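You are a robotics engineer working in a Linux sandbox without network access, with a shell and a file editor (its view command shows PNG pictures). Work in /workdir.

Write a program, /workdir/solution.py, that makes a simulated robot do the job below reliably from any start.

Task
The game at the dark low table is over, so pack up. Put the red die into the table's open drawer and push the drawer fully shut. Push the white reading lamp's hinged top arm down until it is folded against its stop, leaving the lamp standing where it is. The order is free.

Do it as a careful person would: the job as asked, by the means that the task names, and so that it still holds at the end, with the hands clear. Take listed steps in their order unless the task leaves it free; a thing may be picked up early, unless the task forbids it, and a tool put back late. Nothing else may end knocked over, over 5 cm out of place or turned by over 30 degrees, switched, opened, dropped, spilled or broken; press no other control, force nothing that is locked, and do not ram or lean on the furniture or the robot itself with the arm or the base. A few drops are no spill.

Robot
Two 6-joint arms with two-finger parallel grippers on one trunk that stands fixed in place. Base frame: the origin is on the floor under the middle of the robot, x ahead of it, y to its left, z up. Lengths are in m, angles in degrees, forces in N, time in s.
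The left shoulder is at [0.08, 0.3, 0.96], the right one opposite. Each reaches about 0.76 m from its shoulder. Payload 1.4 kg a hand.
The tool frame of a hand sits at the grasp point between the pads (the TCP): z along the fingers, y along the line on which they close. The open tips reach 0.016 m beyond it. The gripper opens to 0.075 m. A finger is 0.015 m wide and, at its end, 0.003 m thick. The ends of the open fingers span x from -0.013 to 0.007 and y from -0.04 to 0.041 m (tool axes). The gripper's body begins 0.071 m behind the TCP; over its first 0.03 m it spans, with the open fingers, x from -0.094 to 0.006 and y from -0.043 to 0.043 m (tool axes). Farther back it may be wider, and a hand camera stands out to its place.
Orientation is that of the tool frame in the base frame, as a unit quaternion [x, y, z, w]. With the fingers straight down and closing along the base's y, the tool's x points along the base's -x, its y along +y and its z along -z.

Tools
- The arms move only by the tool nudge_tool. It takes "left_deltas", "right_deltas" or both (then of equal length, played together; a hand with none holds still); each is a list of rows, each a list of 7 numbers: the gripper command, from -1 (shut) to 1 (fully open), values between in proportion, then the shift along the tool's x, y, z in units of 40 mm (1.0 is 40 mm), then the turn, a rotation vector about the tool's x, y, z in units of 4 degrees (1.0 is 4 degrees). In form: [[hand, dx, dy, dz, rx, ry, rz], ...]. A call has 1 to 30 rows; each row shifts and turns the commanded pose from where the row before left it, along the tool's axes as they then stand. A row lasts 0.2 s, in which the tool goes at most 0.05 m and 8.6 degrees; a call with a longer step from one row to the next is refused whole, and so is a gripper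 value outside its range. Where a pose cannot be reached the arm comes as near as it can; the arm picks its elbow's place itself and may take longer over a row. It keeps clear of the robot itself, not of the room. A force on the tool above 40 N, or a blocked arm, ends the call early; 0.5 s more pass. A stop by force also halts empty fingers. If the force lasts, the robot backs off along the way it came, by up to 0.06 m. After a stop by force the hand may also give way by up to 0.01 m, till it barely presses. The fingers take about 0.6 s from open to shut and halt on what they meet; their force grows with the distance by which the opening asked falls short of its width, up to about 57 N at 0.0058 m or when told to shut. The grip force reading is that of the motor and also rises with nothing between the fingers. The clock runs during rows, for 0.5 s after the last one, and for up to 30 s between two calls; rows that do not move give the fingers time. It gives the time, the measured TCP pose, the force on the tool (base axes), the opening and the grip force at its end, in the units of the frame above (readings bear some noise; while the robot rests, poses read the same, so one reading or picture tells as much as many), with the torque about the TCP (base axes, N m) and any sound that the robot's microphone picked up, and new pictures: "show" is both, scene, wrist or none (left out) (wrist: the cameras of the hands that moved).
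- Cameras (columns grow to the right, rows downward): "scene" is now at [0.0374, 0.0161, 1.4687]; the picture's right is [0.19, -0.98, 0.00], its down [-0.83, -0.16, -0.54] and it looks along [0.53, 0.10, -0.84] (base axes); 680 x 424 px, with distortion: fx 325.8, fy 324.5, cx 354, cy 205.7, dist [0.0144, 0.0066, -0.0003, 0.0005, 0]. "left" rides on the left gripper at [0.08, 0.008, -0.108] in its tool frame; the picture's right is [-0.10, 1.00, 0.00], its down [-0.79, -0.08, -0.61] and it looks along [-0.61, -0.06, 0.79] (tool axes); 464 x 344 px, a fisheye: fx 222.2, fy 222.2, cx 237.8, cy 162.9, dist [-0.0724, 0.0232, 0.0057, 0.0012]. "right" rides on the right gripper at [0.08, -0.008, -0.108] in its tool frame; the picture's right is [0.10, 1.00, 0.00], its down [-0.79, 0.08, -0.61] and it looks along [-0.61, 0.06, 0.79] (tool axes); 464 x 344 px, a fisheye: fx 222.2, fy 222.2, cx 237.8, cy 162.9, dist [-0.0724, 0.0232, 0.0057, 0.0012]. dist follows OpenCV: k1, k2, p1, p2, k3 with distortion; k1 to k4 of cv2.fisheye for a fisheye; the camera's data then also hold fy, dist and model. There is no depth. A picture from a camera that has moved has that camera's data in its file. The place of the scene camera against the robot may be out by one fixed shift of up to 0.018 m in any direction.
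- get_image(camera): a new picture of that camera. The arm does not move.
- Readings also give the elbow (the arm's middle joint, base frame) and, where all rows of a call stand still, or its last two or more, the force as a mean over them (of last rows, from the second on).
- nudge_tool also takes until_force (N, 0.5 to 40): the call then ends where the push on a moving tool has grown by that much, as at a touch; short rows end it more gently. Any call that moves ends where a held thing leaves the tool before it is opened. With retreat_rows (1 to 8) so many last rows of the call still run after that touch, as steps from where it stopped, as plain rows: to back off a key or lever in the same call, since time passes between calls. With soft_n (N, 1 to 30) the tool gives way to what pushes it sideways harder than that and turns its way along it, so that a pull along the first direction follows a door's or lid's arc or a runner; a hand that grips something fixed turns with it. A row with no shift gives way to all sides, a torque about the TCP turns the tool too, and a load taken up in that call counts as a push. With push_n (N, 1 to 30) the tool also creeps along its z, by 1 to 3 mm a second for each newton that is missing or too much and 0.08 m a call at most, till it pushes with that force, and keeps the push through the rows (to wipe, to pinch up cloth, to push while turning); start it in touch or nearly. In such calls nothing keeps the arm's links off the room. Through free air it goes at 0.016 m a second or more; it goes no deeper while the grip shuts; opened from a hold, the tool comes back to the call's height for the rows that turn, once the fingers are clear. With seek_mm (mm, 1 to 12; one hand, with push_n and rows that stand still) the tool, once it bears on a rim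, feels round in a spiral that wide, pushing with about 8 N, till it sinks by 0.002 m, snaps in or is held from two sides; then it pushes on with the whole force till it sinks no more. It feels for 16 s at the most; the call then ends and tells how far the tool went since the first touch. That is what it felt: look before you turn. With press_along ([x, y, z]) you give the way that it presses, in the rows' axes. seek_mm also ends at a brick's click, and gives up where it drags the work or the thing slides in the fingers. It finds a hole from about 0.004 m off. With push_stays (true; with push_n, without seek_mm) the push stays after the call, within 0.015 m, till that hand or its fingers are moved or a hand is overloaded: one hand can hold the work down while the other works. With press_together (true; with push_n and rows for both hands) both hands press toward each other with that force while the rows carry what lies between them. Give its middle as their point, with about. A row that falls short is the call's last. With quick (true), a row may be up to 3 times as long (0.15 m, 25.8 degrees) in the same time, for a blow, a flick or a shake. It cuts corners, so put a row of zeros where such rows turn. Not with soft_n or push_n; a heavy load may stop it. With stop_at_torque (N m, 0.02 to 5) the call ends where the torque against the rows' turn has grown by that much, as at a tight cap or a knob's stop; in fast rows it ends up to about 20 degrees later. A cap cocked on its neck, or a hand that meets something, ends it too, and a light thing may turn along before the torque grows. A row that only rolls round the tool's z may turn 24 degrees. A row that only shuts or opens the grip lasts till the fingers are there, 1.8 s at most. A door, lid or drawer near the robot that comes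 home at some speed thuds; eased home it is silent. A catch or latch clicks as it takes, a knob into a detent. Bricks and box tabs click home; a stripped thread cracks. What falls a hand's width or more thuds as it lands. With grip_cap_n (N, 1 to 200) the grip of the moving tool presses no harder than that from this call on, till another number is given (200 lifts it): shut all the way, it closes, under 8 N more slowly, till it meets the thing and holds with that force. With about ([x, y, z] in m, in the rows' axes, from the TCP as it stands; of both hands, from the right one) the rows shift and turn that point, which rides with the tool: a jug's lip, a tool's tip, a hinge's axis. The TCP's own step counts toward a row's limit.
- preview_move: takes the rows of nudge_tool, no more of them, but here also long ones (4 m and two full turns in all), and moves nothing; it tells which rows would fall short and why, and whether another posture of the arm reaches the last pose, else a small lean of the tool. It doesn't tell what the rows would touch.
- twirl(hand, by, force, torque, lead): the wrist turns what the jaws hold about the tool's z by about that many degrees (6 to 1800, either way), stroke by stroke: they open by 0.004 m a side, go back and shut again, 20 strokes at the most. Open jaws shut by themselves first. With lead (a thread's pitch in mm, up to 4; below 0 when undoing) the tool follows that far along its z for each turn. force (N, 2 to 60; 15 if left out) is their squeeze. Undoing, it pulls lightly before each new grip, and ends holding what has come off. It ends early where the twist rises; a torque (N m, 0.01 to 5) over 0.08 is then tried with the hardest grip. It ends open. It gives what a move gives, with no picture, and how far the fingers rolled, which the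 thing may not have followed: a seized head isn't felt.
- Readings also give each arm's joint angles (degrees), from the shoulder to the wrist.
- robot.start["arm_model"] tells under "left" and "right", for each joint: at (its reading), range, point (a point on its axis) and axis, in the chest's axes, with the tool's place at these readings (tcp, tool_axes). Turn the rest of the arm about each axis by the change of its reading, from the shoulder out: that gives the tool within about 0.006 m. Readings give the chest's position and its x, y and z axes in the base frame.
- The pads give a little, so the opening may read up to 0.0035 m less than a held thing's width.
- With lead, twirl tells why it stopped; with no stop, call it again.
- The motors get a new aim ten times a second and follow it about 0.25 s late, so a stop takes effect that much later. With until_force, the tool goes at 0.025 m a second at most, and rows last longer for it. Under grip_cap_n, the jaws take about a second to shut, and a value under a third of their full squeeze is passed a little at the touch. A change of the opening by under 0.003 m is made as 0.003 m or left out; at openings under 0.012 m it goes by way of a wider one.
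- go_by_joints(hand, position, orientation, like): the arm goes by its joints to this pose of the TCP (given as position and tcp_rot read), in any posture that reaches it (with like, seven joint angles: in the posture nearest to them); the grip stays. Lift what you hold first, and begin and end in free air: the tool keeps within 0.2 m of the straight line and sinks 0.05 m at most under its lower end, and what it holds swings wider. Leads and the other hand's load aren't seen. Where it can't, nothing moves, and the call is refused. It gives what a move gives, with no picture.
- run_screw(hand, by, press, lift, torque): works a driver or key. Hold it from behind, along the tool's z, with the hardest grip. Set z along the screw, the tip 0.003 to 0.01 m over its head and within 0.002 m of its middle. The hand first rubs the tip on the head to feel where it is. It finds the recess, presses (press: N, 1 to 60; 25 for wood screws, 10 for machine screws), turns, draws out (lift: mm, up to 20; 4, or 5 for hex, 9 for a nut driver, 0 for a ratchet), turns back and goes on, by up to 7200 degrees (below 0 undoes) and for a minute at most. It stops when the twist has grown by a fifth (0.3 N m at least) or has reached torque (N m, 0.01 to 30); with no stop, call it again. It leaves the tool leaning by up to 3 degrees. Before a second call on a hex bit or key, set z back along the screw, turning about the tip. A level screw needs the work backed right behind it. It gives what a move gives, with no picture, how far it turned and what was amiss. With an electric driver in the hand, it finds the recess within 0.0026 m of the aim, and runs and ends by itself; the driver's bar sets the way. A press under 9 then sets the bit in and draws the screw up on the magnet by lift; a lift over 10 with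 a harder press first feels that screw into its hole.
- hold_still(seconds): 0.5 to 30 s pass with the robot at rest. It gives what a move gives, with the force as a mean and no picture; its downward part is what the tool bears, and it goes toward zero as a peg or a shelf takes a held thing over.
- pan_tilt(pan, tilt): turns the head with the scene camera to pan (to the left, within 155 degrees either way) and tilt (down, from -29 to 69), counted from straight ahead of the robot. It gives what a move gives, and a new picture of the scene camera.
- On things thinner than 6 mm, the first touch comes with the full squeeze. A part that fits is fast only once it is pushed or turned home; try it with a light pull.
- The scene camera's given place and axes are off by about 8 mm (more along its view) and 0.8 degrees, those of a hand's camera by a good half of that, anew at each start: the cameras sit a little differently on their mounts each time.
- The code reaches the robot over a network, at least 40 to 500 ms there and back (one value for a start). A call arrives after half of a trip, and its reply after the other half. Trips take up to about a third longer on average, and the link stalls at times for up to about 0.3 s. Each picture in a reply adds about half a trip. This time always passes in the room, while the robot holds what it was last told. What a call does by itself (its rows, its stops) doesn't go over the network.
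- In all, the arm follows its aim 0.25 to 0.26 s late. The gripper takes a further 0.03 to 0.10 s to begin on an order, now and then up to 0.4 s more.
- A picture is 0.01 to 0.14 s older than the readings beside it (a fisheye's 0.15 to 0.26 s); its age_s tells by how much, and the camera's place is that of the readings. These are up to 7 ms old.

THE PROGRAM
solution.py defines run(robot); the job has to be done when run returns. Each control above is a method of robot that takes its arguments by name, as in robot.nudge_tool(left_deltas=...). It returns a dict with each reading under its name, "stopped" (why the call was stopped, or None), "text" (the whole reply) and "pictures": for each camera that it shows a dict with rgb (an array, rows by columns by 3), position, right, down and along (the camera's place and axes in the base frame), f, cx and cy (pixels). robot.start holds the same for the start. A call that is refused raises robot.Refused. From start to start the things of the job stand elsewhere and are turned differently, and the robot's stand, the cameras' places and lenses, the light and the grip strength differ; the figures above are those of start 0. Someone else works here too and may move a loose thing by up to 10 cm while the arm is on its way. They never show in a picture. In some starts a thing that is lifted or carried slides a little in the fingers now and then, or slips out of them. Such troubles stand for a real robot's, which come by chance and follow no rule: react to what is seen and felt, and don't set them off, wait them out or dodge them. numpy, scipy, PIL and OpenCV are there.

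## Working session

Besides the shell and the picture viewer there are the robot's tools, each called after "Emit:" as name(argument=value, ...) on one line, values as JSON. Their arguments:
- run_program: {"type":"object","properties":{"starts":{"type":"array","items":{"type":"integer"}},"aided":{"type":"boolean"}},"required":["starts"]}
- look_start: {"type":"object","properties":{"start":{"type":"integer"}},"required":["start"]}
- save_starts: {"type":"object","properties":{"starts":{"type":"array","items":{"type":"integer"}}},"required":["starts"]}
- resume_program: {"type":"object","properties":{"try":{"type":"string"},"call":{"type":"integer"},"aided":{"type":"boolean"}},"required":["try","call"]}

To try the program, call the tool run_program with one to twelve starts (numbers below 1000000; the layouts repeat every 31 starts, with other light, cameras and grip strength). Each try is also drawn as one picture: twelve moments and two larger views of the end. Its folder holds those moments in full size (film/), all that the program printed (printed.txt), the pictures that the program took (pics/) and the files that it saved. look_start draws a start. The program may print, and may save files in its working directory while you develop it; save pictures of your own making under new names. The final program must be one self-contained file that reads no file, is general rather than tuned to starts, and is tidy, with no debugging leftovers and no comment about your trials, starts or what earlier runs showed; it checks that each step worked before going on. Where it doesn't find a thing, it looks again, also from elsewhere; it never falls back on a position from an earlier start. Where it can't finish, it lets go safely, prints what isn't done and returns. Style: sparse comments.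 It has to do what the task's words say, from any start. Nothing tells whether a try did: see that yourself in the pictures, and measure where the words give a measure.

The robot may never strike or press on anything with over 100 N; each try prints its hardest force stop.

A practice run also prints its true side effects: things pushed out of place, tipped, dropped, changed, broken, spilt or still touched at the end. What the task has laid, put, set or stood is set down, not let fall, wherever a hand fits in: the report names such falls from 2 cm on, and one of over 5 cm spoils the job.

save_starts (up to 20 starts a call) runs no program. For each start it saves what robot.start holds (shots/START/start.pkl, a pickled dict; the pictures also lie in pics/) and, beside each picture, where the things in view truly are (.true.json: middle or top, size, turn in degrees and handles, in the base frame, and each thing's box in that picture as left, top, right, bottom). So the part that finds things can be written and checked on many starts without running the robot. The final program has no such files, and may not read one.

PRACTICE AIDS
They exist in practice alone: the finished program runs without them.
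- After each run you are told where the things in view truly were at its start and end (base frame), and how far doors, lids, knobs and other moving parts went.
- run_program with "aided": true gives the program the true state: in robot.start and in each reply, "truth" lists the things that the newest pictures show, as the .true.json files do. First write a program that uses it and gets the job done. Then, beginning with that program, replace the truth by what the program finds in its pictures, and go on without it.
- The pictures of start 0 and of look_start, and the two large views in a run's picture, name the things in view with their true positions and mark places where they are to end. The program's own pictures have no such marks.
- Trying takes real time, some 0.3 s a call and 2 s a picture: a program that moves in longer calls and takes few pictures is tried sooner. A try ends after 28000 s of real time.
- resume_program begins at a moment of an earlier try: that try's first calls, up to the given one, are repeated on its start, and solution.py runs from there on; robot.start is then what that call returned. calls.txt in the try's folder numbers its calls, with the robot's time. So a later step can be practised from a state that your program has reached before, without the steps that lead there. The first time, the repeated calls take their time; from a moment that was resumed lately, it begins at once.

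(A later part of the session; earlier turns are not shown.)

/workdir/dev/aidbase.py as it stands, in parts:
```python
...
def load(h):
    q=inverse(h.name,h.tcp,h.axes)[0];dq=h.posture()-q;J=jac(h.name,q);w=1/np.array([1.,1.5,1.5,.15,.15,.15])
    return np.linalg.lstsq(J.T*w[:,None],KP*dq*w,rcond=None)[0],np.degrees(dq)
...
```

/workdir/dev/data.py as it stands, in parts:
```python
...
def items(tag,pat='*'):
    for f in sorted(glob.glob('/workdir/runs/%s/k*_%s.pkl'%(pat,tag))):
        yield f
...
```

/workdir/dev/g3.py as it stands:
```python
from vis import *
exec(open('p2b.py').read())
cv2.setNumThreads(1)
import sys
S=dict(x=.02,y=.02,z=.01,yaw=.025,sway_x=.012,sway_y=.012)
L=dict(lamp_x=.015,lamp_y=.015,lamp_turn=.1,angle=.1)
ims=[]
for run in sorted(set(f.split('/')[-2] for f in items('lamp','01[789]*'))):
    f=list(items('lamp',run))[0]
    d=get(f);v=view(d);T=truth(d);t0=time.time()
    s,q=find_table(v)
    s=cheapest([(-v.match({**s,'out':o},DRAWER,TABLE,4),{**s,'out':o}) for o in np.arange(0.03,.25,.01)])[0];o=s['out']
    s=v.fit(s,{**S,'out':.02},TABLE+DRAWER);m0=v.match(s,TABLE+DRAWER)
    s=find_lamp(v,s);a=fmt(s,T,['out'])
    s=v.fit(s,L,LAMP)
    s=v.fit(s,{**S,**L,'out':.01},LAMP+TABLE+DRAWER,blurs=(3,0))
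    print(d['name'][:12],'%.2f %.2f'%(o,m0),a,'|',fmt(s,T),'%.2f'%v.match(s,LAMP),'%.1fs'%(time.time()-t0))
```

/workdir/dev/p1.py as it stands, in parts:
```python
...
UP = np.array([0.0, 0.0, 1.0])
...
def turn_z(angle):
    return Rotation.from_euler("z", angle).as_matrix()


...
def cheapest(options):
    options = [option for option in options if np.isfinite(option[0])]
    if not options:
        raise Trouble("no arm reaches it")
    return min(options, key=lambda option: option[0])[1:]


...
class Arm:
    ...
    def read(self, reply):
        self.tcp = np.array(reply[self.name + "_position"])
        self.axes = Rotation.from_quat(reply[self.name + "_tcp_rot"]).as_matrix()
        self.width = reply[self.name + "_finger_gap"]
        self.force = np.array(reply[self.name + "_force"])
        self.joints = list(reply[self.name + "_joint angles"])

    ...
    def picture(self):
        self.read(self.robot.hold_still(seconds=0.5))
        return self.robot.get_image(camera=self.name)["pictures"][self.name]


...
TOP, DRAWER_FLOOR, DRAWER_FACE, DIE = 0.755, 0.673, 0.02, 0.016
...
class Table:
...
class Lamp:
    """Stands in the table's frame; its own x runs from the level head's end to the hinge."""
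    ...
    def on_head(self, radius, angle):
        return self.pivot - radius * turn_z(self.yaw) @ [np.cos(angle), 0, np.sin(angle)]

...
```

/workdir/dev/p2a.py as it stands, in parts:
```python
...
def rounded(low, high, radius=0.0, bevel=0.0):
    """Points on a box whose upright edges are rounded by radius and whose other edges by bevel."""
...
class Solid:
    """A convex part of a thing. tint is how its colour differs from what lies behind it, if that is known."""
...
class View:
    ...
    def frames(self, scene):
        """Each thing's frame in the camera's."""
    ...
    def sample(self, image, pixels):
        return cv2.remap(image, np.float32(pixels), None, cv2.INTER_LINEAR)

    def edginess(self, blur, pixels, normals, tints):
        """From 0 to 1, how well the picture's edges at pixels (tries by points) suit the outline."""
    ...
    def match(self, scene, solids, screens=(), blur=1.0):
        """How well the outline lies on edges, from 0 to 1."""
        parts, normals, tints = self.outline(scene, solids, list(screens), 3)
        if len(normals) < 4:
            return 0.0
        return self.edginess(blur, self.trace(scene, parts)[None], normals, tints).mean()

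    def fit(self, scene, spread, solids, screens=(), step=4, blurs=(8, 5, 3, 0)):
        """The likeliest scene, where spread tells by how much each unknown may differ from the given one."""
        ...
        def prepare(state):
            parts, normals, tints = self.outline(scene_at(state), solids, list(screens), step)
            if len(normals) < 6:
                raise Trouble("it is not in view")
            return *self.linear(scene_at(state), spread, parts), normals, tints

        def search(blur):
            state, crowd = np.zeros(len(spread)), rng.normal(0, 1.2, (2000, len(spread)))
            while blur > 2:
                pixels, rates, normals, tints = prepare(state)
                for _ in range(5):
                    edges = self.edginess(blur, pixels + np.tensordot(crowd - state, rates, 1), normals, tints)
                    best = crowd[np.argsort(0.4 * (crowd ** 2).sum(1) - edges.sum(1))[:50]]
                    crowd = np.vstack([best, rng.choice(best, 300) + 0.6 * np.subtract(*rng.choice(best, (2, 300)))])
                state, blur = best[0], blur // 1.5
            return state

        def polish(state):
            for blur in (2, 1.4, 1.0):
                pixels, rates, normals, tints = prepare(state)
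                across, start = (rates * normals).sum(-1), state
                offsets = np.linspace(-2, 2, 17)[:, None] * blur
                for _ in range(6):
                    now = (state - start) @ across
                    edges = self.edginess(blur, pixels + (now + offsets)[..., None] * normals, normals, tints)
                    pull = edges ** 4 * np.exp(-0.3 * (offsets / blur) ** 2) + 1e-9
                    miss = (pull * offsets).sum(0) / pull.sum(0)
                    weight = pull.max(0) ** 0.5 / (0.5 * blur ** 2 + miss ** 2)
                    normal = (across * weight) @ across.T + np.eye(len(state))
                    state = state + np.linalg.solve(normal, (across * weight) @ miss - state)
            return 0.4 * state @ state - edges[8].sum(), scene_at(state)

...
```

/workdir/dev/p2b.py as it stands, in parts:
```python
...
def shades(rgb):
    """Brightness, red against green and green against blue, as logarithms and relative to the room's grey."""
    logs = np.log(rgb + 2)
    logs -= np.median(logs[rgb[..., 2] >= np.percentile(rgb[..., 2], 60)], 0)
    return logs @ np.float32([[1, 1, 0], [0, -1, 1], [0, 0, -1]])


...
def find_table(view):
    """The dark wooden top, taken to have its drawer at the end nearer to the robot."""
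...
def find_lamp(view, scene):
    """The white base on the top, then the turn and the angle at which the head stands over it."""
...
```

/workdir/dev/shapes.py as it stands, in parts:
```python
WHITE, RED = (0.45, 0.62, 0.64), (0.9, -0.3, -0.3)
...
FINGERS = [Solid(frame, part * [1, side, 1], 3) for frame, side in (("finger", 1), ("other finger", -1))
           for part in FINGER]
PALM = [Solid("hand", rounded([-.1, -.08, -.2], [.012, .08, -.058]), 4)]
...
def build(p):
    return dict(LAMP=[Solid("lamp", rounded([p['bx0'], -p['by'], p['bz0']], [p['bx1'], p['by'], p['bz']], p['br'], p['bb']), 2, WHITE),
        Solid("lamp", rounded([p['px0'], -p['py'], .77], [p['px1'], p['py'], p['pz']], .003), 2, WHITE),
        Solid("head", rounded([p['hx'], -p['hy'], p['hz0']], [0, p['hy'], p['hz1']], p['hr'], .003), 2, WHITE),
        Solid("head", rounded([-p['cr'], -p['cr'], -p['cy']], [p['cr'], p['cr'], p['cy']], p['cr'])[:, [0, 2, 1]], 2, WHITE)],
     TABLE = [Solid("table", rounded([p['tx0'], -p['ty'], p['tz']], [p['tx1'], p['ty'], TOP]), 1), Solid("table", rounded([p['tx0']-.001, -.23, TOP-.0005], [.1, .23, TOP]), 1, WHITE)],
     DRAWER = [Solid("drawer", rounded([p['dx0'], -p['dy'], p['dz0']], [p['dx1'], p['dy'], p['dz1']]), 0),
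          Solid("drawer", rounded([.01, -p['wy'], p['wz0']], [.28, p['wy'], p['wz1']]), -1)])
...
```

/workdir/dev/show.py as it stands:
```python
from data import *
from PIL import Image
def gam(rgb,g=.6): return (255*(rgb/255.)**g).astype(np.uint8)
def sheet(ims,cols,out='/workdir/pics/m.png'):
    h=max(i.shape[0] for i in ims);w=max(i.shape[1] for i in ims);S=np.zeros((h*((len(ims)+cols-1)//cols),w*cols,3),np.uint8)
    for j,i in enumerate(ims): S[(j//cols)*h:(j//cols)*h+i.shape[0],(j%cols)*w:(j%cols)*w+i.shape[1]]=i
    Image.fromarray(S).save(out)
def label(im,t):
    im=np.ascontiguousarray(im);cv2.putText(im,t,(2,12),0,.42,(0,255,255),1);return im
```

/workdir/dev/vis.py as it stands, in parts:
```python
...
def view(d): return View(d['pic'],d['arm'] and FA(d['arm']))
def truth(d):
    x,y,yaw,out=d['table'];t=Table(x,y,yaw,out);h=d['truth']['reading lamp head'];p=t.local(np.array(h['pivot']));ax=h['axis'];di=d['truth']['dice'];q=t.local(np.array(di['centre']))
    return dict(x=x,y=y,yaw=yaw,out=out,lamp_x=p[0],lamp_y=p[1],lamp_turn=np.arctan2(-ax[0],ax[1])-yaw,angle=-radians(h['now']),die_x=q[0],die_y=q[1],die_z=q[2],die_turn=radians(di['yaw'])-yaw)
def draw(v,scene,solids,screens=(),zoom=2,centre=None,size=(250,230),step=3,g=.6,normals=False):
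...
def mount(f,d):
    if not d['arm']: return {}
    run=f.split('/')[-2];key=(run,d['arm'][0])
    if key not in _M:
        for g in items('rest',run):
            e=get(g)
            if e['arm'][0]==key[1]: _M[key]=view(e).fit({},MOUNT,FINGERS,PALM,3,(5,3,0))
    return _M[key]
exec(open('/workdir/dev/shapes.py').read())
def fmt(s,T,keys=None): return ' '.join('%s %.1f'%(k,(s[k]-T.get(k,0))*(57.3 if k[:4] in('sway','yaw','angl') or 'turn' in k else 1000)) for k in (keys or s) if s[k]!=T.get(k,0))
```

View /workdir/pics/m.png

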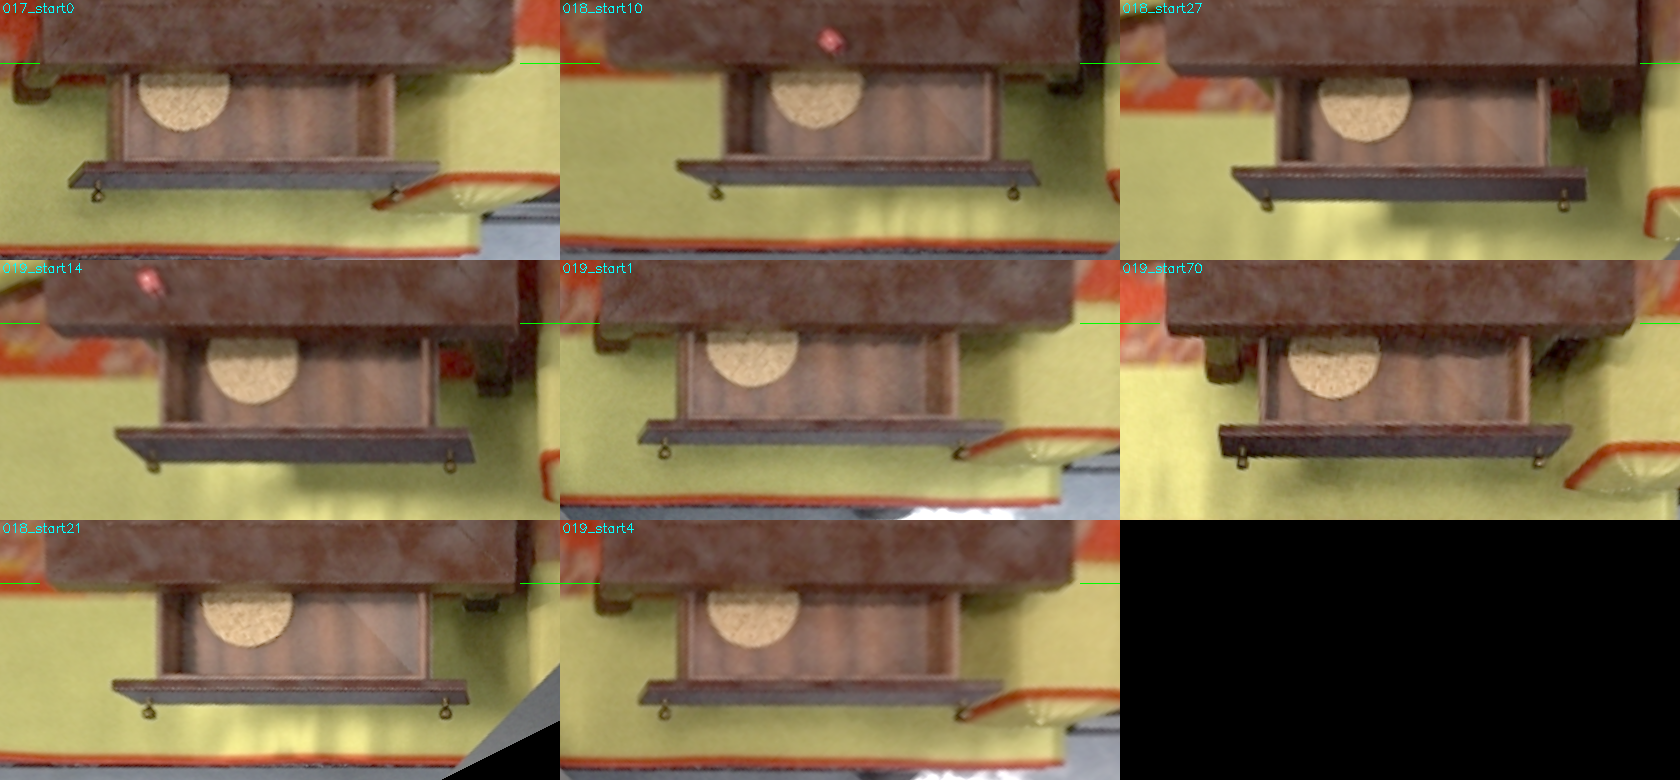

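```bash
cd /workdir/dev && python3 - <<'E'
s=open('shapes.py').read()
s=s.replace("""TABLE = [Solid("table", rounded([p['tx0'], -p['ty'], p['tz']], [p['tx1'], p['ty'], TOP]), 1), Solid("table", rounded([p['tx0']-.001, -.23, TOP-.0005], [.1, .23, TOP]), 1, WHITE)],""",
"""TABLE = [Solid("table", rounded([p['tx0'], -p['ty'], z], [p['tx1'], p['ty'], TOP]), layer) for z, layer in ((p['tz'], 1), (TOP - .001, 1.5))],""")
open('shapes.py','w').write(s)
E
cat > g6.py <<'E'
from vis import *
exec(open('p2b.py').read())
cv2.setNumThreads(1)
S=dict(x=.02,y=.02,z=.01,yaw=.025,sway_x=.012,sway_y=.012)
for run in sorted(set(f.split('/')[-2] for f in items('lamp','01[789]*'))):
    f=list(items('lamp',run))[0]
    d=get(f);v=view(d);T=truth(d)
    s=v.fit(T,S,TABLE+LAMP+DRAWER);X=turn_z(s['yaw'])[:,0]
    row=[]
    for dx in (-.02,-.01,0,.01):
        g={**s,'x':s['x']+dx*X[0],'y':s['y']+dx*X[1],'out':s['out']+dx,'lamp_x':s['lamp_x']-dx}
        g=v.fit(g,{**{k:x*.5 for k,x in S.items()},'out':.01,'lamp_x':.01,'lamp_y':.01},TABLE+LAMP+DRAWER,blurs=(0,))
        row.append('%4.0f %.3f %.3f'%(1000*(g['out']-.12),v.match(g,TABLE+DRAWER,LAMP),v.match(g,TABLE+DRAWER,LAMP,2)))
    print(run.ljust(12),' | '.join(row))
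E
python3 g6.py
```

```text
017_start0    -11 0.549 0.569 |  -11 0.550 0.567 |    1 0.573 0.557 |    2 0.573 0.557
017_start7    -12 0.558 0.578 |  -11 0.558 0.576 |    2 0.595 0.575 |    9 0.519 0.555
018_start10   -10 0.616 0.627 |  -10 0.615 0.625 |   -9 0.614 0.625 |    0 0.610 0.600
018_start15   -11 0.628 0.618 |  -11 0.629 0.617 |    1 0.638 0.597 |   13 0.589 0.564
018_start21    -9 0.633 0.638 |   -9 0.635 0.638 |    1 0.650 0.621 |    1 0.652 0.622
018_start26   -13 0.592 0.621 |  -12 0.594 0.621 |    1 0.633 0.620 |   13 0.591 0.593
018_start27   -16 0.582 0.573 |    0 0.640 0.598 |    0 0.641 0.598 |   15 0.596 0.581
018_start6    -17 0.579 0.578 |   -0 0.619 0.588 |   -0 0.618 0.587 |    0 0.618 0.587
019_start1    -10 0.549 0.571 |   -9 0.557 0.570 |    2 0.573 0.556 |    2 0.574 0.557
019_start14   -17 0.597 0.607 |   -0 0.637 0.626 |   -0 0.637 0.626 |   15 0.584 0.592
019_start17    -9 0.638 0.646 |   -9 0.637 0.645 |   -9 0.636 0.645 |    1 0.633 0.620
019_start18    -8 0.564 0.587 |   -8 0.564 0.586 |    2 0.584 0.571 |    2 0.584 0.571
019_start19   -10 0.558 0.569 |  -10 0.557 0.568 |    1 0.574 0.559 |    1 0.575 0.559
019_start2    -11 0.538 0.562 |  -10 0.540 0.560 |    2 0.556 0.546 |    2 0.555 0.545
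019_start22    -5 0.536 0.555 |   -1 0.546 0.552 |    1 0.560 0.548 |    1 0.559 0.546
019_start28    -9 0.625 0.625 |   -9 0.627 0.626 |   -9 0.628 0.627 |    1 0.627 0.602
019_start38   -12 0.551 0.573 |  -11 0.553 0.572 |    2 0.584 0.572 |   12 0.558 0.560
019_start4    -12 0.549 0.572 |  -10 0.549 0.565 |    0 0.563 0.550 |    2 0.569 0.543
019_start57   -12 0.582 0.592 |  -12 0.585 0.590 |    1 0.638 0.607 |   14 0.595 0.582
019_start70   -17 0.577 0.595 |    1 0.645 0.609 |    1 0.645 0.609 |    1 0.645 0.609
```

```bash
cd /workdir/dev && cp p2a.py p2a_old.py && python3 - <<'E'
s=open('p2a.py').read()
old=s[s.index("        def search(blur):"):s.index("        def polish(state):")]
new='''        def search(blur):
            state, reach = np.zeros(len(spread)), 100
            while blur:
                pixels, rates, normals, tints = prepare(state)
                across = (rates * normals).sum(-1) / reach
                scatter = np.linalg.inv(0.7 * np.eye(len(state)) + across @ across.T / len(normals))
                crowd = np.vstack([state, rng.multivariate_normal(state, scatter, 1500)])
                for _ in range(7):
                    edges = self.edginess(blur, pixels + np.tensordot(crowd - state, rates, 1), normals, tints)
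                    best = crowd[np.argsort(0.4 * (crowd ** 2).sum(1) - edges.sum(1))[:50]]
                    crowd = np.vstack([best, rng.choice(best, 300) + 0.6 * np.subtract(*rng.choice(best, (2, 300)))])
                state, reach, blur = best[0], 0.7 * blur, blur // 1.5
            return state

'''
s=s.replace(old,new).replace("for blur in (2, 1.4, 1.0):","for blur in (1.0, 1.0):")
open('p2a.py','w').write(s)
E
python3 g3.py
```

```text
017_start0/k 0.11 0.57 out 1.5 | x 15.1 y 8.4 yaw -0.2 out 1.6 z 1.3 sway_x -0.0 sway_y 0.4 lamp_x -0.7 lamp_y -3.0 lamp_turn 0.4 angle 0.3 0.75 2.3s
017_start7/k 0.14 0.59 out 1.7 | x 2.8 y -17.5 yaw -0.7 out 1.7 z 7.8 sway_x 1.3 sway_y -0.4 lamp_x -0.7 lamp_y -1.7 lamp_turn -0.1 angle -0.1 0.76 2.3s
018_start10/ 0.12 0.62 out -9.9 | x -2.1 y 14.5 yaw -0.0 out -9.2 z -8.5 sway_x 0.3 sway_y -0.4 lamp_x 10.1 lamp_y 3.3 lamp_turn 0.2 angle -1.4 0.78 2.1s
018_start15/ 0.13 0.64 out 1.5 | x 6.7 y 7.3 yaw 0.7 out 1.6 z -2.1 sway_x -0.3 sway_y -0.3 lamp_x 0.2 lamp_y 0.7 lamp_turn -0.1 angle -0.3 0.74 2.3s
018_start21/ 0.12 0.65 out 1.2 | x -4.3 y 1.6 yaw 0.1 out 1.3 z 1.2 sway_x -0.7 sway_y -0.1 lamp_x -0.4 lamp_y 1.0 lamp_turn -0.1 angle -0.4 0.75 2.2s
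018_start26/ 0.12 0.63 out 1.4 | x -7.5 y 8.3 yaw 0.1 out 1.4 z 1.5 sway_x 0.6 sway_y -0.4 lamp_x -1.8 lamp_y -1.5 lamp_turn -0.3 angle -0.6 0.78 2.3s
018_start27/ 0.11 0.64 out 0.2 | x 5.1 y 0.5 yaw 0.1 out 0.4 z -8.4 sway_x -0.3 sway_y -0.4 lamp_x 2.1 lamp_y 0.8 lamp_turn -0.3 angle 0.2 0.73 2.2s
018_start6/k 0.12 0.62 out -0.1 | x 3.1 y -9.2 yaw 0.1 out 0.1 z -13.8 sway_x -0.7 sway_y -0.1 lamp_x 1.9 lamp_y 3.0 lamp_turn -0.5 angle 0.2 0.76 2.0s
019_start1/k 0.13 0.57 out 2.0 | x -2.5 y -16.4 yaw 0.0 out 2.0 z 11.1 sway_x 0.0 sway_y -0.2 lamp_x -0.9 lamp_y -1.5 lamp_turn 0.2 angle 0.2 0.78 2.2s
019_start14/ 0.11 0.64 out -0.2 | x 4.3 y -16.9 yaw -0.5 out -0.2 z 1.7 sway_x 0.6 sway_y -0.5 lamp_x 1.9 lamp_y 2.8 lamp_turn -0.6 angle 0.4 0.75 2.3s
019_start17/ 0.16 0.63 out 1.1 | x -21.0 y -12.4 yaw -0.2 out 0.9 z 14.2 sway_x -0.8 sway_y -0.8 lamp_x -0.3 lamp_y 3.5 lamp_turn -0.3 angle -0.2 0.79 2.2s
019_start18/ 0.11 0.58 out 1.6 | x 16.5 y -4.9 yaw 0.1 out 1.9 z -9.4 sway_x -0.6 sway_y -0.1 lamp_x -1.4 lamp_y -2.3 lamp_turn 0.0 angle -0.1 0.76 2.4s
019_start19/ 0.13 0.57 out 1.6 | x 10.3 y 2.6 yaw 0.3 out 1.5 z 10.5 sway_x 0.5 sway_y -0.1 lamp_x -0.7 lamp_y -3.1 lamp_turn 1.8 angle 1.4 0.73 2.3s
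019_start2/k 0.11 0.55 out 1.8 | x 3.6 y 8.7 yaw -0.5 out 2.0 z 1.6 sway_x 0.8 sway_y 0.0 lamp_x 0.3 lamp_y -4.5 lamp_turn -0.1 angle -0.3 0.77 2.2s
019_start22/ 0.14 0.56 out 0.7 | x 11.4 y -5.2 yaw 0.3 out 0.8 z 0.5 sway_x -0.0 sway_y -0.4 lamp_x 0.3 lamp_y -3.1 lamp_turn 2.4 angle 1.6 0.70 2.3s
019_start28/ 0.12 0.63 out 0.6 | x -1.0 y 10.1 yaw 0.7 out 0.9 z 5.7 sway_x 0.6 sway_y -0.6 lamp_x -0.0 lamp_y 1.5 lamp_turn -0.2 angle -0.4 0.72 2.2s
019_start38/ 0.12 0.58 out 1.7 | x -0.7 y -2.5 yaw 0.1 out 1.7 z -0.0 sway_x 0.8 sway_y 0.6 lamp_x -0.8 lamp_y -1.7 lamp_turn 0.1 angle 0.1 0.78 2.5s
019_start4/k 0.12 0.57 out 1.4 | x 7.7 y -11.6 yaw -0.0 out 1.9 z -10.1 sway_x -0.5 sway_y -0.9 lamp_x -0.2 lamp_y -1.4 lamp_turn 0.1 angle 0.3 0.79 2.2s
019_start57/ 0.12 0.63 out 1.4 | x 9.3 y -5.6 yaw -0.1 out 1.5 z 2.6 sway_x 0.5 sway_y -0.3 lamp_x -1.4 lamp_y -1.8 lamp_turn -0.1 angle -0.3 0.78 2.5s
019_start70/ 0.12 0.61 out 0.8 | x 5.3 y 0.5 yaw -0.2 out 0.8 z 0.2 sway_x 0.2 sway_y -0.1 lamp_x -0.4 lamp_y -1.1 lamp_turn 0.1 angle -0.3 0.76 2.1s
```

```bash
cd /workdir/dev && cat > g7.py <<'E'
from vis import *
exec(open('p2b.py').read())
cv2.setNumThreads(1)
import pickle,os
S=dict(x=.02,y=.02,z=.01,yaw=.025,sway_x=.012,sway_y=.012)
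L=dict(lamp_x=.015,lamp_y=.015,lamp_turn=.1,angle=.1)
def first(run):
    f=list(items('lamp',run))[0]
    d=get(f);v=view(d)
    s,q=find_table(v)
    s=cheapest([(-v.match({**s,'out':o},DRAWER,TABLE,4),{**s,'out':o}) for o in np.arange(0.03,.25,.01)])[0];o=s['out']
    s=v.fit(s,{**S,'out':.02},TABLE+DRAWER)
    s=find_lamp(v,s);s=v.fit(s,L,LAMP)
    return v.fit(s,{**S,**L,'out':.01},LAMP+TABLE+DRAWER,blurs=(3,0))
runs=sorted(set(f.split('/')[-2] for f in list(items('lamp','01[789]*'))+list(items('lamp','024*'))))
if not os.path.exists('first.pkl'): pickle.dump({r:first(r) for r in runs},open('first.pkl','wb'))
F=pickle.load(open('first.pkl','rb'))
if __name__=='__main__':
  ims=[]
  for run in runs:
    s=F[run];row=[]
    for f in list(items('lamp',run))[1:]:
        d=get(f);v=view(d);T=truth(d)
        if T['angle']<.1: continue
        s=v.fit({**s,'angle':radians(61 if T['angle']<1.2 else 86)},dict(lamp_x=.01,lamp_y=.01,lamp_turn=.1,angle=.08),LAMP)
        row.append('%.1f>%.1f (%.0f %.0f %.0f) %.2f'%(57.3*T['angle'],57.3*s['angle'],*[k*(s[n]-T[n]) for n,k in(('lamp_x',1e3),('lamp_y',1e3),('lamp_turn',57.3))],v.match(s,LAMP)))
    print(run.ljust(12),' | '.join(row))
    if row: ims.append(label(draw(v,s,LAMP,zoom=3,size=(100,130)),run))
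  sheet(ims[2:20],6)
E
python3 g7.py
```

```text
017_start0   59.3>60.1 (-2 -1 1) 0.74 | 86.0>87.6 (-2 -4 0) 0.69
017_start7   58.5>59.9 (-1 -2 1) 0.73 | 86.0>87.5 (-2 -3 -0) 0.75
018_start10  60.9>62.4 (9 3 -1) 0.72 | 83.5>84.7 (9 3 -1) 0.79 | 86.0>86.8 (9 3 -1) 0.77
018_start15  60.5>61.5 (0 1 0) 0.76 | 86.0>86.2 (-1 1 -0) 0.77
018_start21  59.8>61.8 (-1 2 0) 0.72 | 85.9>86.9 (-1 1 -1) 0.75
018_start26  59.0>60.0 (-2 -1 0) 0.74 | 86.0>86.9 (-2 -2 0) 0.78
018_start27  60.7>60.1 (2 1 0) 0.77 | 86.0>85.2 (2 1 0) 0.76
018_start6   60.6>60.4 (1 4 -0) 0.75 | 86.0>85.4 (2 3 -0) 0.78
019_start1   58.2>59.1 (-1 -2 1) 0.72 | 86.0>87.7 (-2 -4 1) 0.69
019_start14  
019_start17  61.6>61.9 (-0 3 0) 0.74 | 86.0>86.5 (-0 3 0) 0.77
019_start18  61.7>62.6 (-1 -2 1) 0.72 | 86.0>87.6 (-1 -4 0) 0.70
019_start19  60.7>61.9 (-1 -1 1) 0.73 | 85.9>87.6 (-1 -4 0) 0.69
019_start2   57.5>58.9 (-0 -3 2) 0.74 | 85.8>87.1 (-2 -5 1) 0.77
019_start22  58.9>59.9 (-1 -2 1) 0.72 | 81.4>82.8 (-1 -4 2) 0.64 | 84.3>86.7 (-2 -6 -0) 0.64 | 84.9>87.1 (-2 -5 -1) 0.67
019_start28  59.3>60.9 (-1 3 0) 0.74 | 86.0>87.0 (-1 3 -0) 0.76
019_start38  58.5>59.6 (-1 -1 1) 0.74 | 83.8>85.7 (-1 -4 -0) 0.74 | 84.8>86.3 (-2 -3 0) 0.74
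019_start4   61.7>63.4 (-1 -1 2) 0.72 | 85.9>87.8 (-2 -3 1) 0.75
019_start57  60.2>61.5 (-1 -2 0) 0.74 | 85.8>86.7 (-1 -2 0) 0.77
019_start70  60.3>61.9 (-0 -1 1) 0.74 | 86.0>86.4 (-1 -1 1) 0.79
024_start1   59.4>60.2 (-2 -2 0) 0.73 | 86.0>87.6 (-2 -3 -0) 0.70
024_start14  
024_start2   57.7>59.3 (-1 -3 1) 0.74 | 85.5>86.8 (-2 -4 1) 0.77
024_start22  59.2>60.3 (-1 -1 2) 0.72 | 85.0>86.7 (-2 -5 0) 0.65
024_start38  56.9>58.6 (-1 -2 1) 0.73 | 84.4>86.0 (-1 -3 -0) 0.74 | 85.3>86.6 (-2 -3 -0) 0.75
```

View /workdir/pics/m.png

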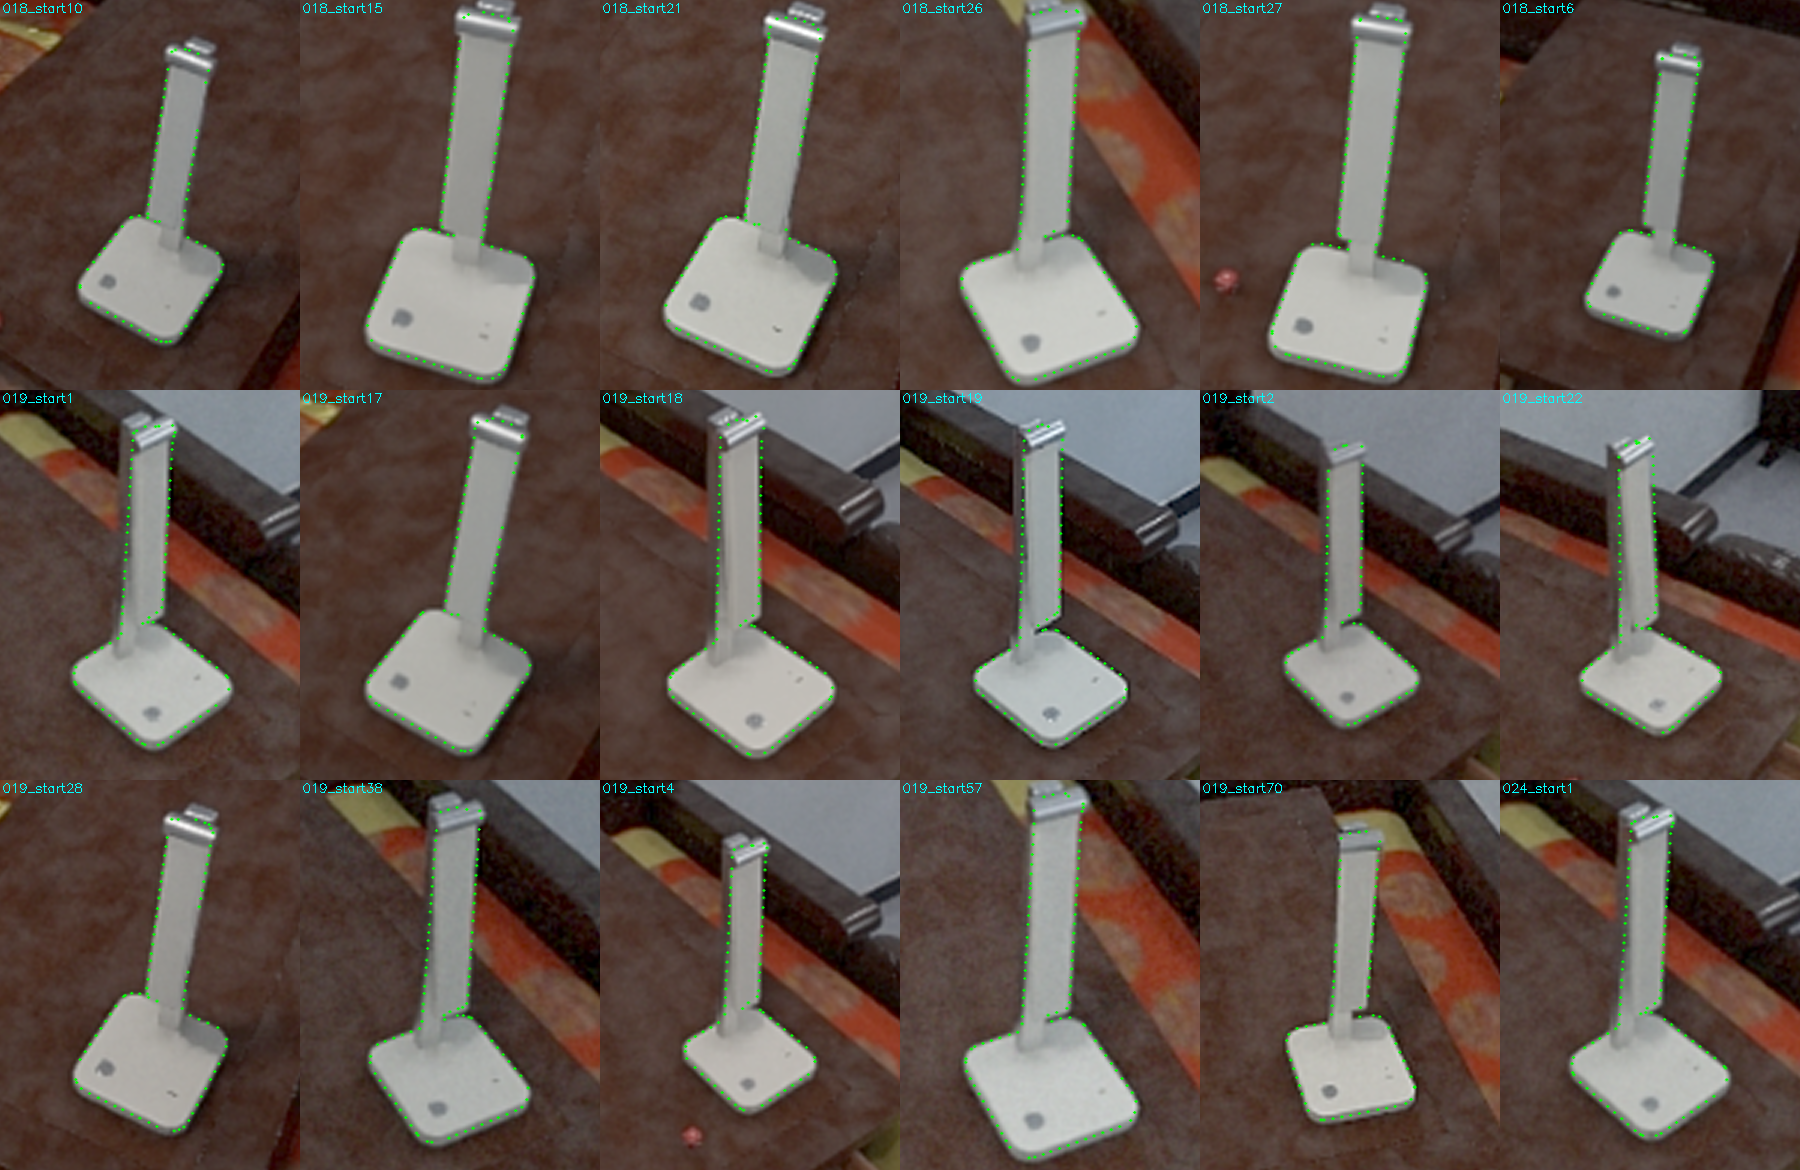

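```bash
cd /workdir/dev && cat > g8.py <<'E'
from vis import *
import pickle
cv2.setNumThreads(1)
F=pickle.load(open('first.pkl','rb'));HAND=FINGERS+PALM
W=dict(x=.014,y=.014,z=.007,yaw=.008,sway_x=.05,sway_y=.05,sway_z=.05,lamp_x=.004,lamp_y=.004,lamp_turn=.02,angle=.02)
ims=[]
for run in F:
    for f in list(items('wlamp',run))[:1]:
        d=get(f);v=view(d);T=truth(d);t0=time.time()
        g={k:x for k,x in F[run].items() if k[:4]!='sway' and k!='z'};g.update(mount(f,d))
        s=v.fit(g,W,LAMP+TABLE+DRAWER,HAND)
        def grip(s):
            t=Table(s['x'],s['y'],s['yaw'],0);l=Lamp(t,s['lamp_x'],s['lamp_y'],s['lamp_turn'],s['angle']);z=s.get('z',0)*UP
            return np.r_[l.on_head(.176,l.angle)+z,l.pivot+z,t.origin+z]
        e=((grip(s)-grip(T)).reshape(3,3)@turn_z(T['yaw'])*1000).round().astype(int)
        print(run.ljust(12),d['arm'][0][0],*e,fmt(s,T,['yaw','sway_x','sway_y','sway_z','lamp_turn','angle']),'%.2f %.2f %.1fs'%(v.match(s,LAMP,HAND),v.match(s,TABLE,LAMP+HAND),time.time()-t0))
        ims.append(label(draw(v,s,LAMP+TABLE+DRAWER,HAND,zoom=1,centre=(232,172),size=(400,344),step=5),run))
sheet(ims[:20],5)
E
python3 g8.py
```

```text
017_start0   r [-1 -1  0] [-1 -1 -1] [ 3  1 -1] yaw -0.1 sway_x -0.8 sway_y -1.4 sway_z 2.5 lamp_turn 0.2 angle -0.3 0.70 0.69 1.0s
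017_start7   r [0 3 8] [0 1 7] [5 3 7] yaw -0.6 sway_x 0.5 sway_y -3.3 sway_z 1.2 lamp_turn -0.1 angle -0.3 0.77 0.68 1.1s
018_start10  l [-4  6 -5] [-4  6 -8] [-11   6  -8] yaw -0.0 sway_x 2.5 sway_y 0.3 sway_z -0.2 lamp_turn 0.1 angle -0.9 0.78 0.70 0.9s
018_start15  r [ 2  2 -3] [ 2  2 -3] [ 1 -2 -3] yaw 0.7 sway_x -0.3 sway_y 1.0 sway_z -0.2 lamp_turn -0.9 angle 0.0 0.75 0.58 1.1s
018_start21  l [ 2 -1  2] [ 2 -1  2] [1 0 2] yaw 0.1 sway_x -1.6 sway_y 0.3 sway_z 0.2 lamp_turn -0.1 angle -0.1 0.75 0.67 1.0s
018_start26  r [-2  2  0] [-2  2 -1] [ 0  3 -1] yaw 0.0 sway_x 2.8 sway_y -0.6 sway_z -3.6 lamp_turn 0.1 angle -0.4 0.83 0.62 1.0s
018_start27  r [ 0  2 -2] [ 0  0 -1] [ 0 -2 -1] yaw 0.1 sway_x 0.6 sway_y 0.6 sway_z -0.0 lamp_turn -0.6 angle 0.4 0.74 0.55 1.2s
018_start6   r [-2 -1  0] [-2 -1  1] [ -1 -11   1] yaw 0.0 sway_x 2.2 sway_y 0.0 sway_z -2.0 lamp_turn -0.2 angle 0.4 0.79 0.59 1.2s
019_start1   r [-1  1 -2] [-1  1 -3] [ 2  1 -3] yaw -0.0 sway_x -1.0 sway_y 0.4 sway_z -2.6 lamp_turn 0.0 angle -0.3 0.78 0.69 1.0s
019_start14  r [-1  0 -1] [-1 -2  1] [  1 -10   1] yaw -0.5 sway_x 2.8 sway_y 0.7 sway_z -1.3 lamp_turn -0.3 angle 0.6 0.76 0.58 1.2s
019_start17  l [-4  4 -2] [-4  3 -3] [-4  3 -3] yaw -0.2 sway_x 0.4 sway_y 0.5 sway_z 0.4 lamp_turn -0.1 angle -0.4 0.80 0.72 1.0s
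019_start18  r [ 0  1 -2] [ 0  1 -3] [ 2  1 -3] yaw 0.0 sway_x -0.2 sway_y 0.5 sway_z -1.7 lamp_turn -0.1 angle -0.3 0.77 0.66 1.0s
019_start19  r [-2 -5  0] [-2  1  3] [1 1 3] yaw 0.2 sway_x 2.2 sway_y -0.2 sway_z -1.2 lamp_turn 1.7 angle 0.9 0.66 0.69 1.0s
019_start2   r [-4 -1  0] [-4 -1 -1] [ 0  1 -1] yaw -0.4 sway_x -1.1 sway_y -1.2 sway_z 3.2 lamp_turn 0.3 angle -0.3 0.69 0.70 1.0s
019_start22  r [ 0 -4 -7] [ 0  0 -6] [ 2  0 -6] yaw 0.3 sway_x -0.7 sway_y 1.0 sway_z 0.5 lamp_turn 1.1 angle 0.4 0.69 0.72 1.0s
019_start28  l [ 1 -4  6] [ 1 -2  5] [ 0 -3  5] yaw 0.7 sway_x -2.8 sway_y 0.8 sway_z -0.5 lamp_turn 0.0 angle -0.4 0.77 0.65 1.0s
019_start38  r [0 4 7] [0 4 7] [4 4 7] yaw 0.1 sway_x 1.4 sway_y -3.1 sway_z 0.7 lamp_turn -0.1 angle -0.2 0.78 0.67 1.1s
019_start4   r [-5  2  0] [-5  1 -1] [-2  1 -1] yaw -0.1 sway_x 2.8 sway_y 1.8 sway_z -1.6 lamp_turn -0.1 angle -0.4 0.79 0.69 1.1s
019_start57  r [-2  1  0] [-2  1 -2] [-2  2 -2] yaw -0.2 sway_x 2.6 sway_y -0.5 sway_z -3.4 lamp_turn 0.1 angle -0.6 0.83 0.61 1.1s
019_start70  r [ 0 -1 -5] [ 0 -1 -6] [ 3  0 -6] yaw -0.1 sway_x -0.8 sway_y 2.6 sway_z 1.3 lamp_turn 0.1 angle -0.3 0.80 0.65 1.1s
024_start1   r [-1  1 -2] [-1  1 -3] [ 2  1 -3] yaw -0.0 sway_x -1.0 sway_y 0.4 sway_z -2.7 lamp_turn -0.0 angle -0.4 0.79 0.69 1.0s
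024_start14  r [-2  0 -1] [-2 -3  1] [  1 -10   1] yaw -0.5 sway_x 2.8 sway_y 0.7 sway_z -1.3 lamp_turn -0.3 angle 0.6 0.78 0.58 1.2s
024_start2   r [-4 -1  0] [-4 -2 -1] [-1  1 -1] yaw -0.3 sway_x -1.1 sway_y -1.2 sway_z 3.1 lamp_turn 0.3 angle -0.3 0.70 0.72 1.1s
024_start22  r [ 1 -5 -7] [ 1  0 -6] [ 3  0 -6] yaw 0.4 sway_x -0.7 sway_y 1.0 sway_z 0.5 lamp_turn 1.2 angle 0.6 0.68 0.72 1.1s
024_start38  r [0 4 8] [0 4 7] [4 4 7] yaw 0.1 sway_x 1.3 sway_y -3.2 sway_z 0.6 lamp_turn -0.1 angle -0.2 0.78 0.66 1.3s
```

View /workdir/pics/m.png

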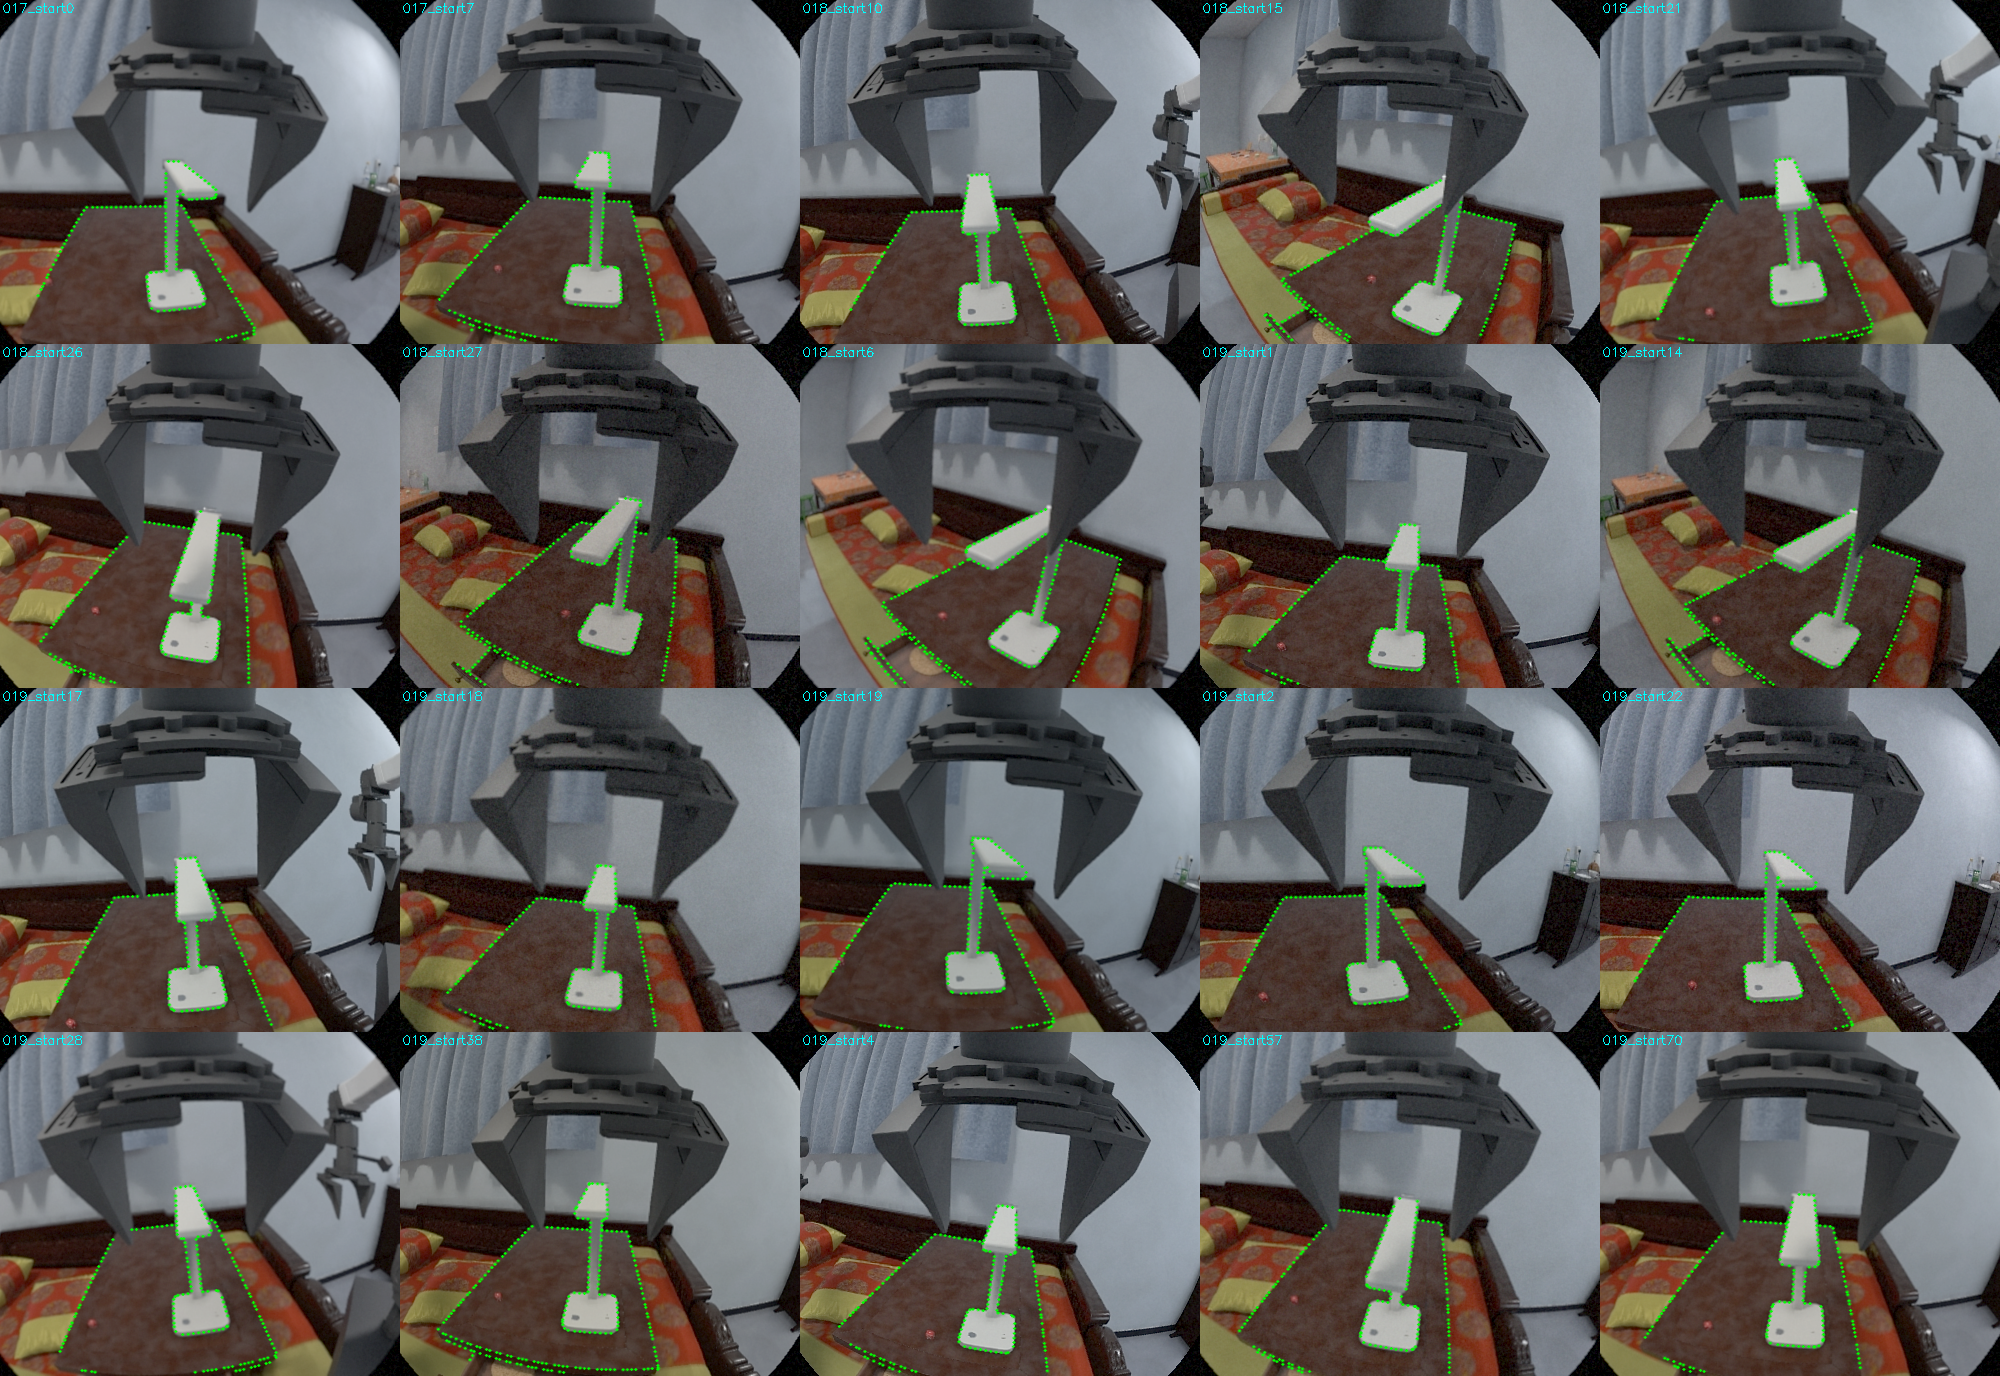

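```bash
cd /workdir/dev
cat > g9.py <<'E'
from vis import *
import pickle
exec(open('p2b.py').read())
F=pickle.load(open('first.pkl','rb'));ims=[]
for run in F:
    for f in list(items('die',run)):
        d=get(f);v=view(d);T=truth(d);s={**F[run],**{k:T[k] for k in T if k[:3]=='die'}}
        c=v.pixels(v.frames(s)['die'][:3,3]);sh=shades(v.rgb)
        u=v.sample(cv2.GaussianBlur(sh,(0,0),1.2),c[None,None])[0,0]
        M=np.array([[5,0,80-c[0]*5],[0,5,80-c[1]*5]],float)
        im=cv2.warpAffine(gam(v.picture['rgb']),M,(160,160),flags=cv2.INTER_CUBIC);im[80,:20]=im[:20,80]=(0,255,0)
        cv2.putText(im,'%.1f %.1f %.1f'%tuple(u),(2,155),0,.45,(255,255,0));ims.append(label(im,run))
print(len(ims));sheet(ims,11)
E
python3 g9.py
```

```text
55
```

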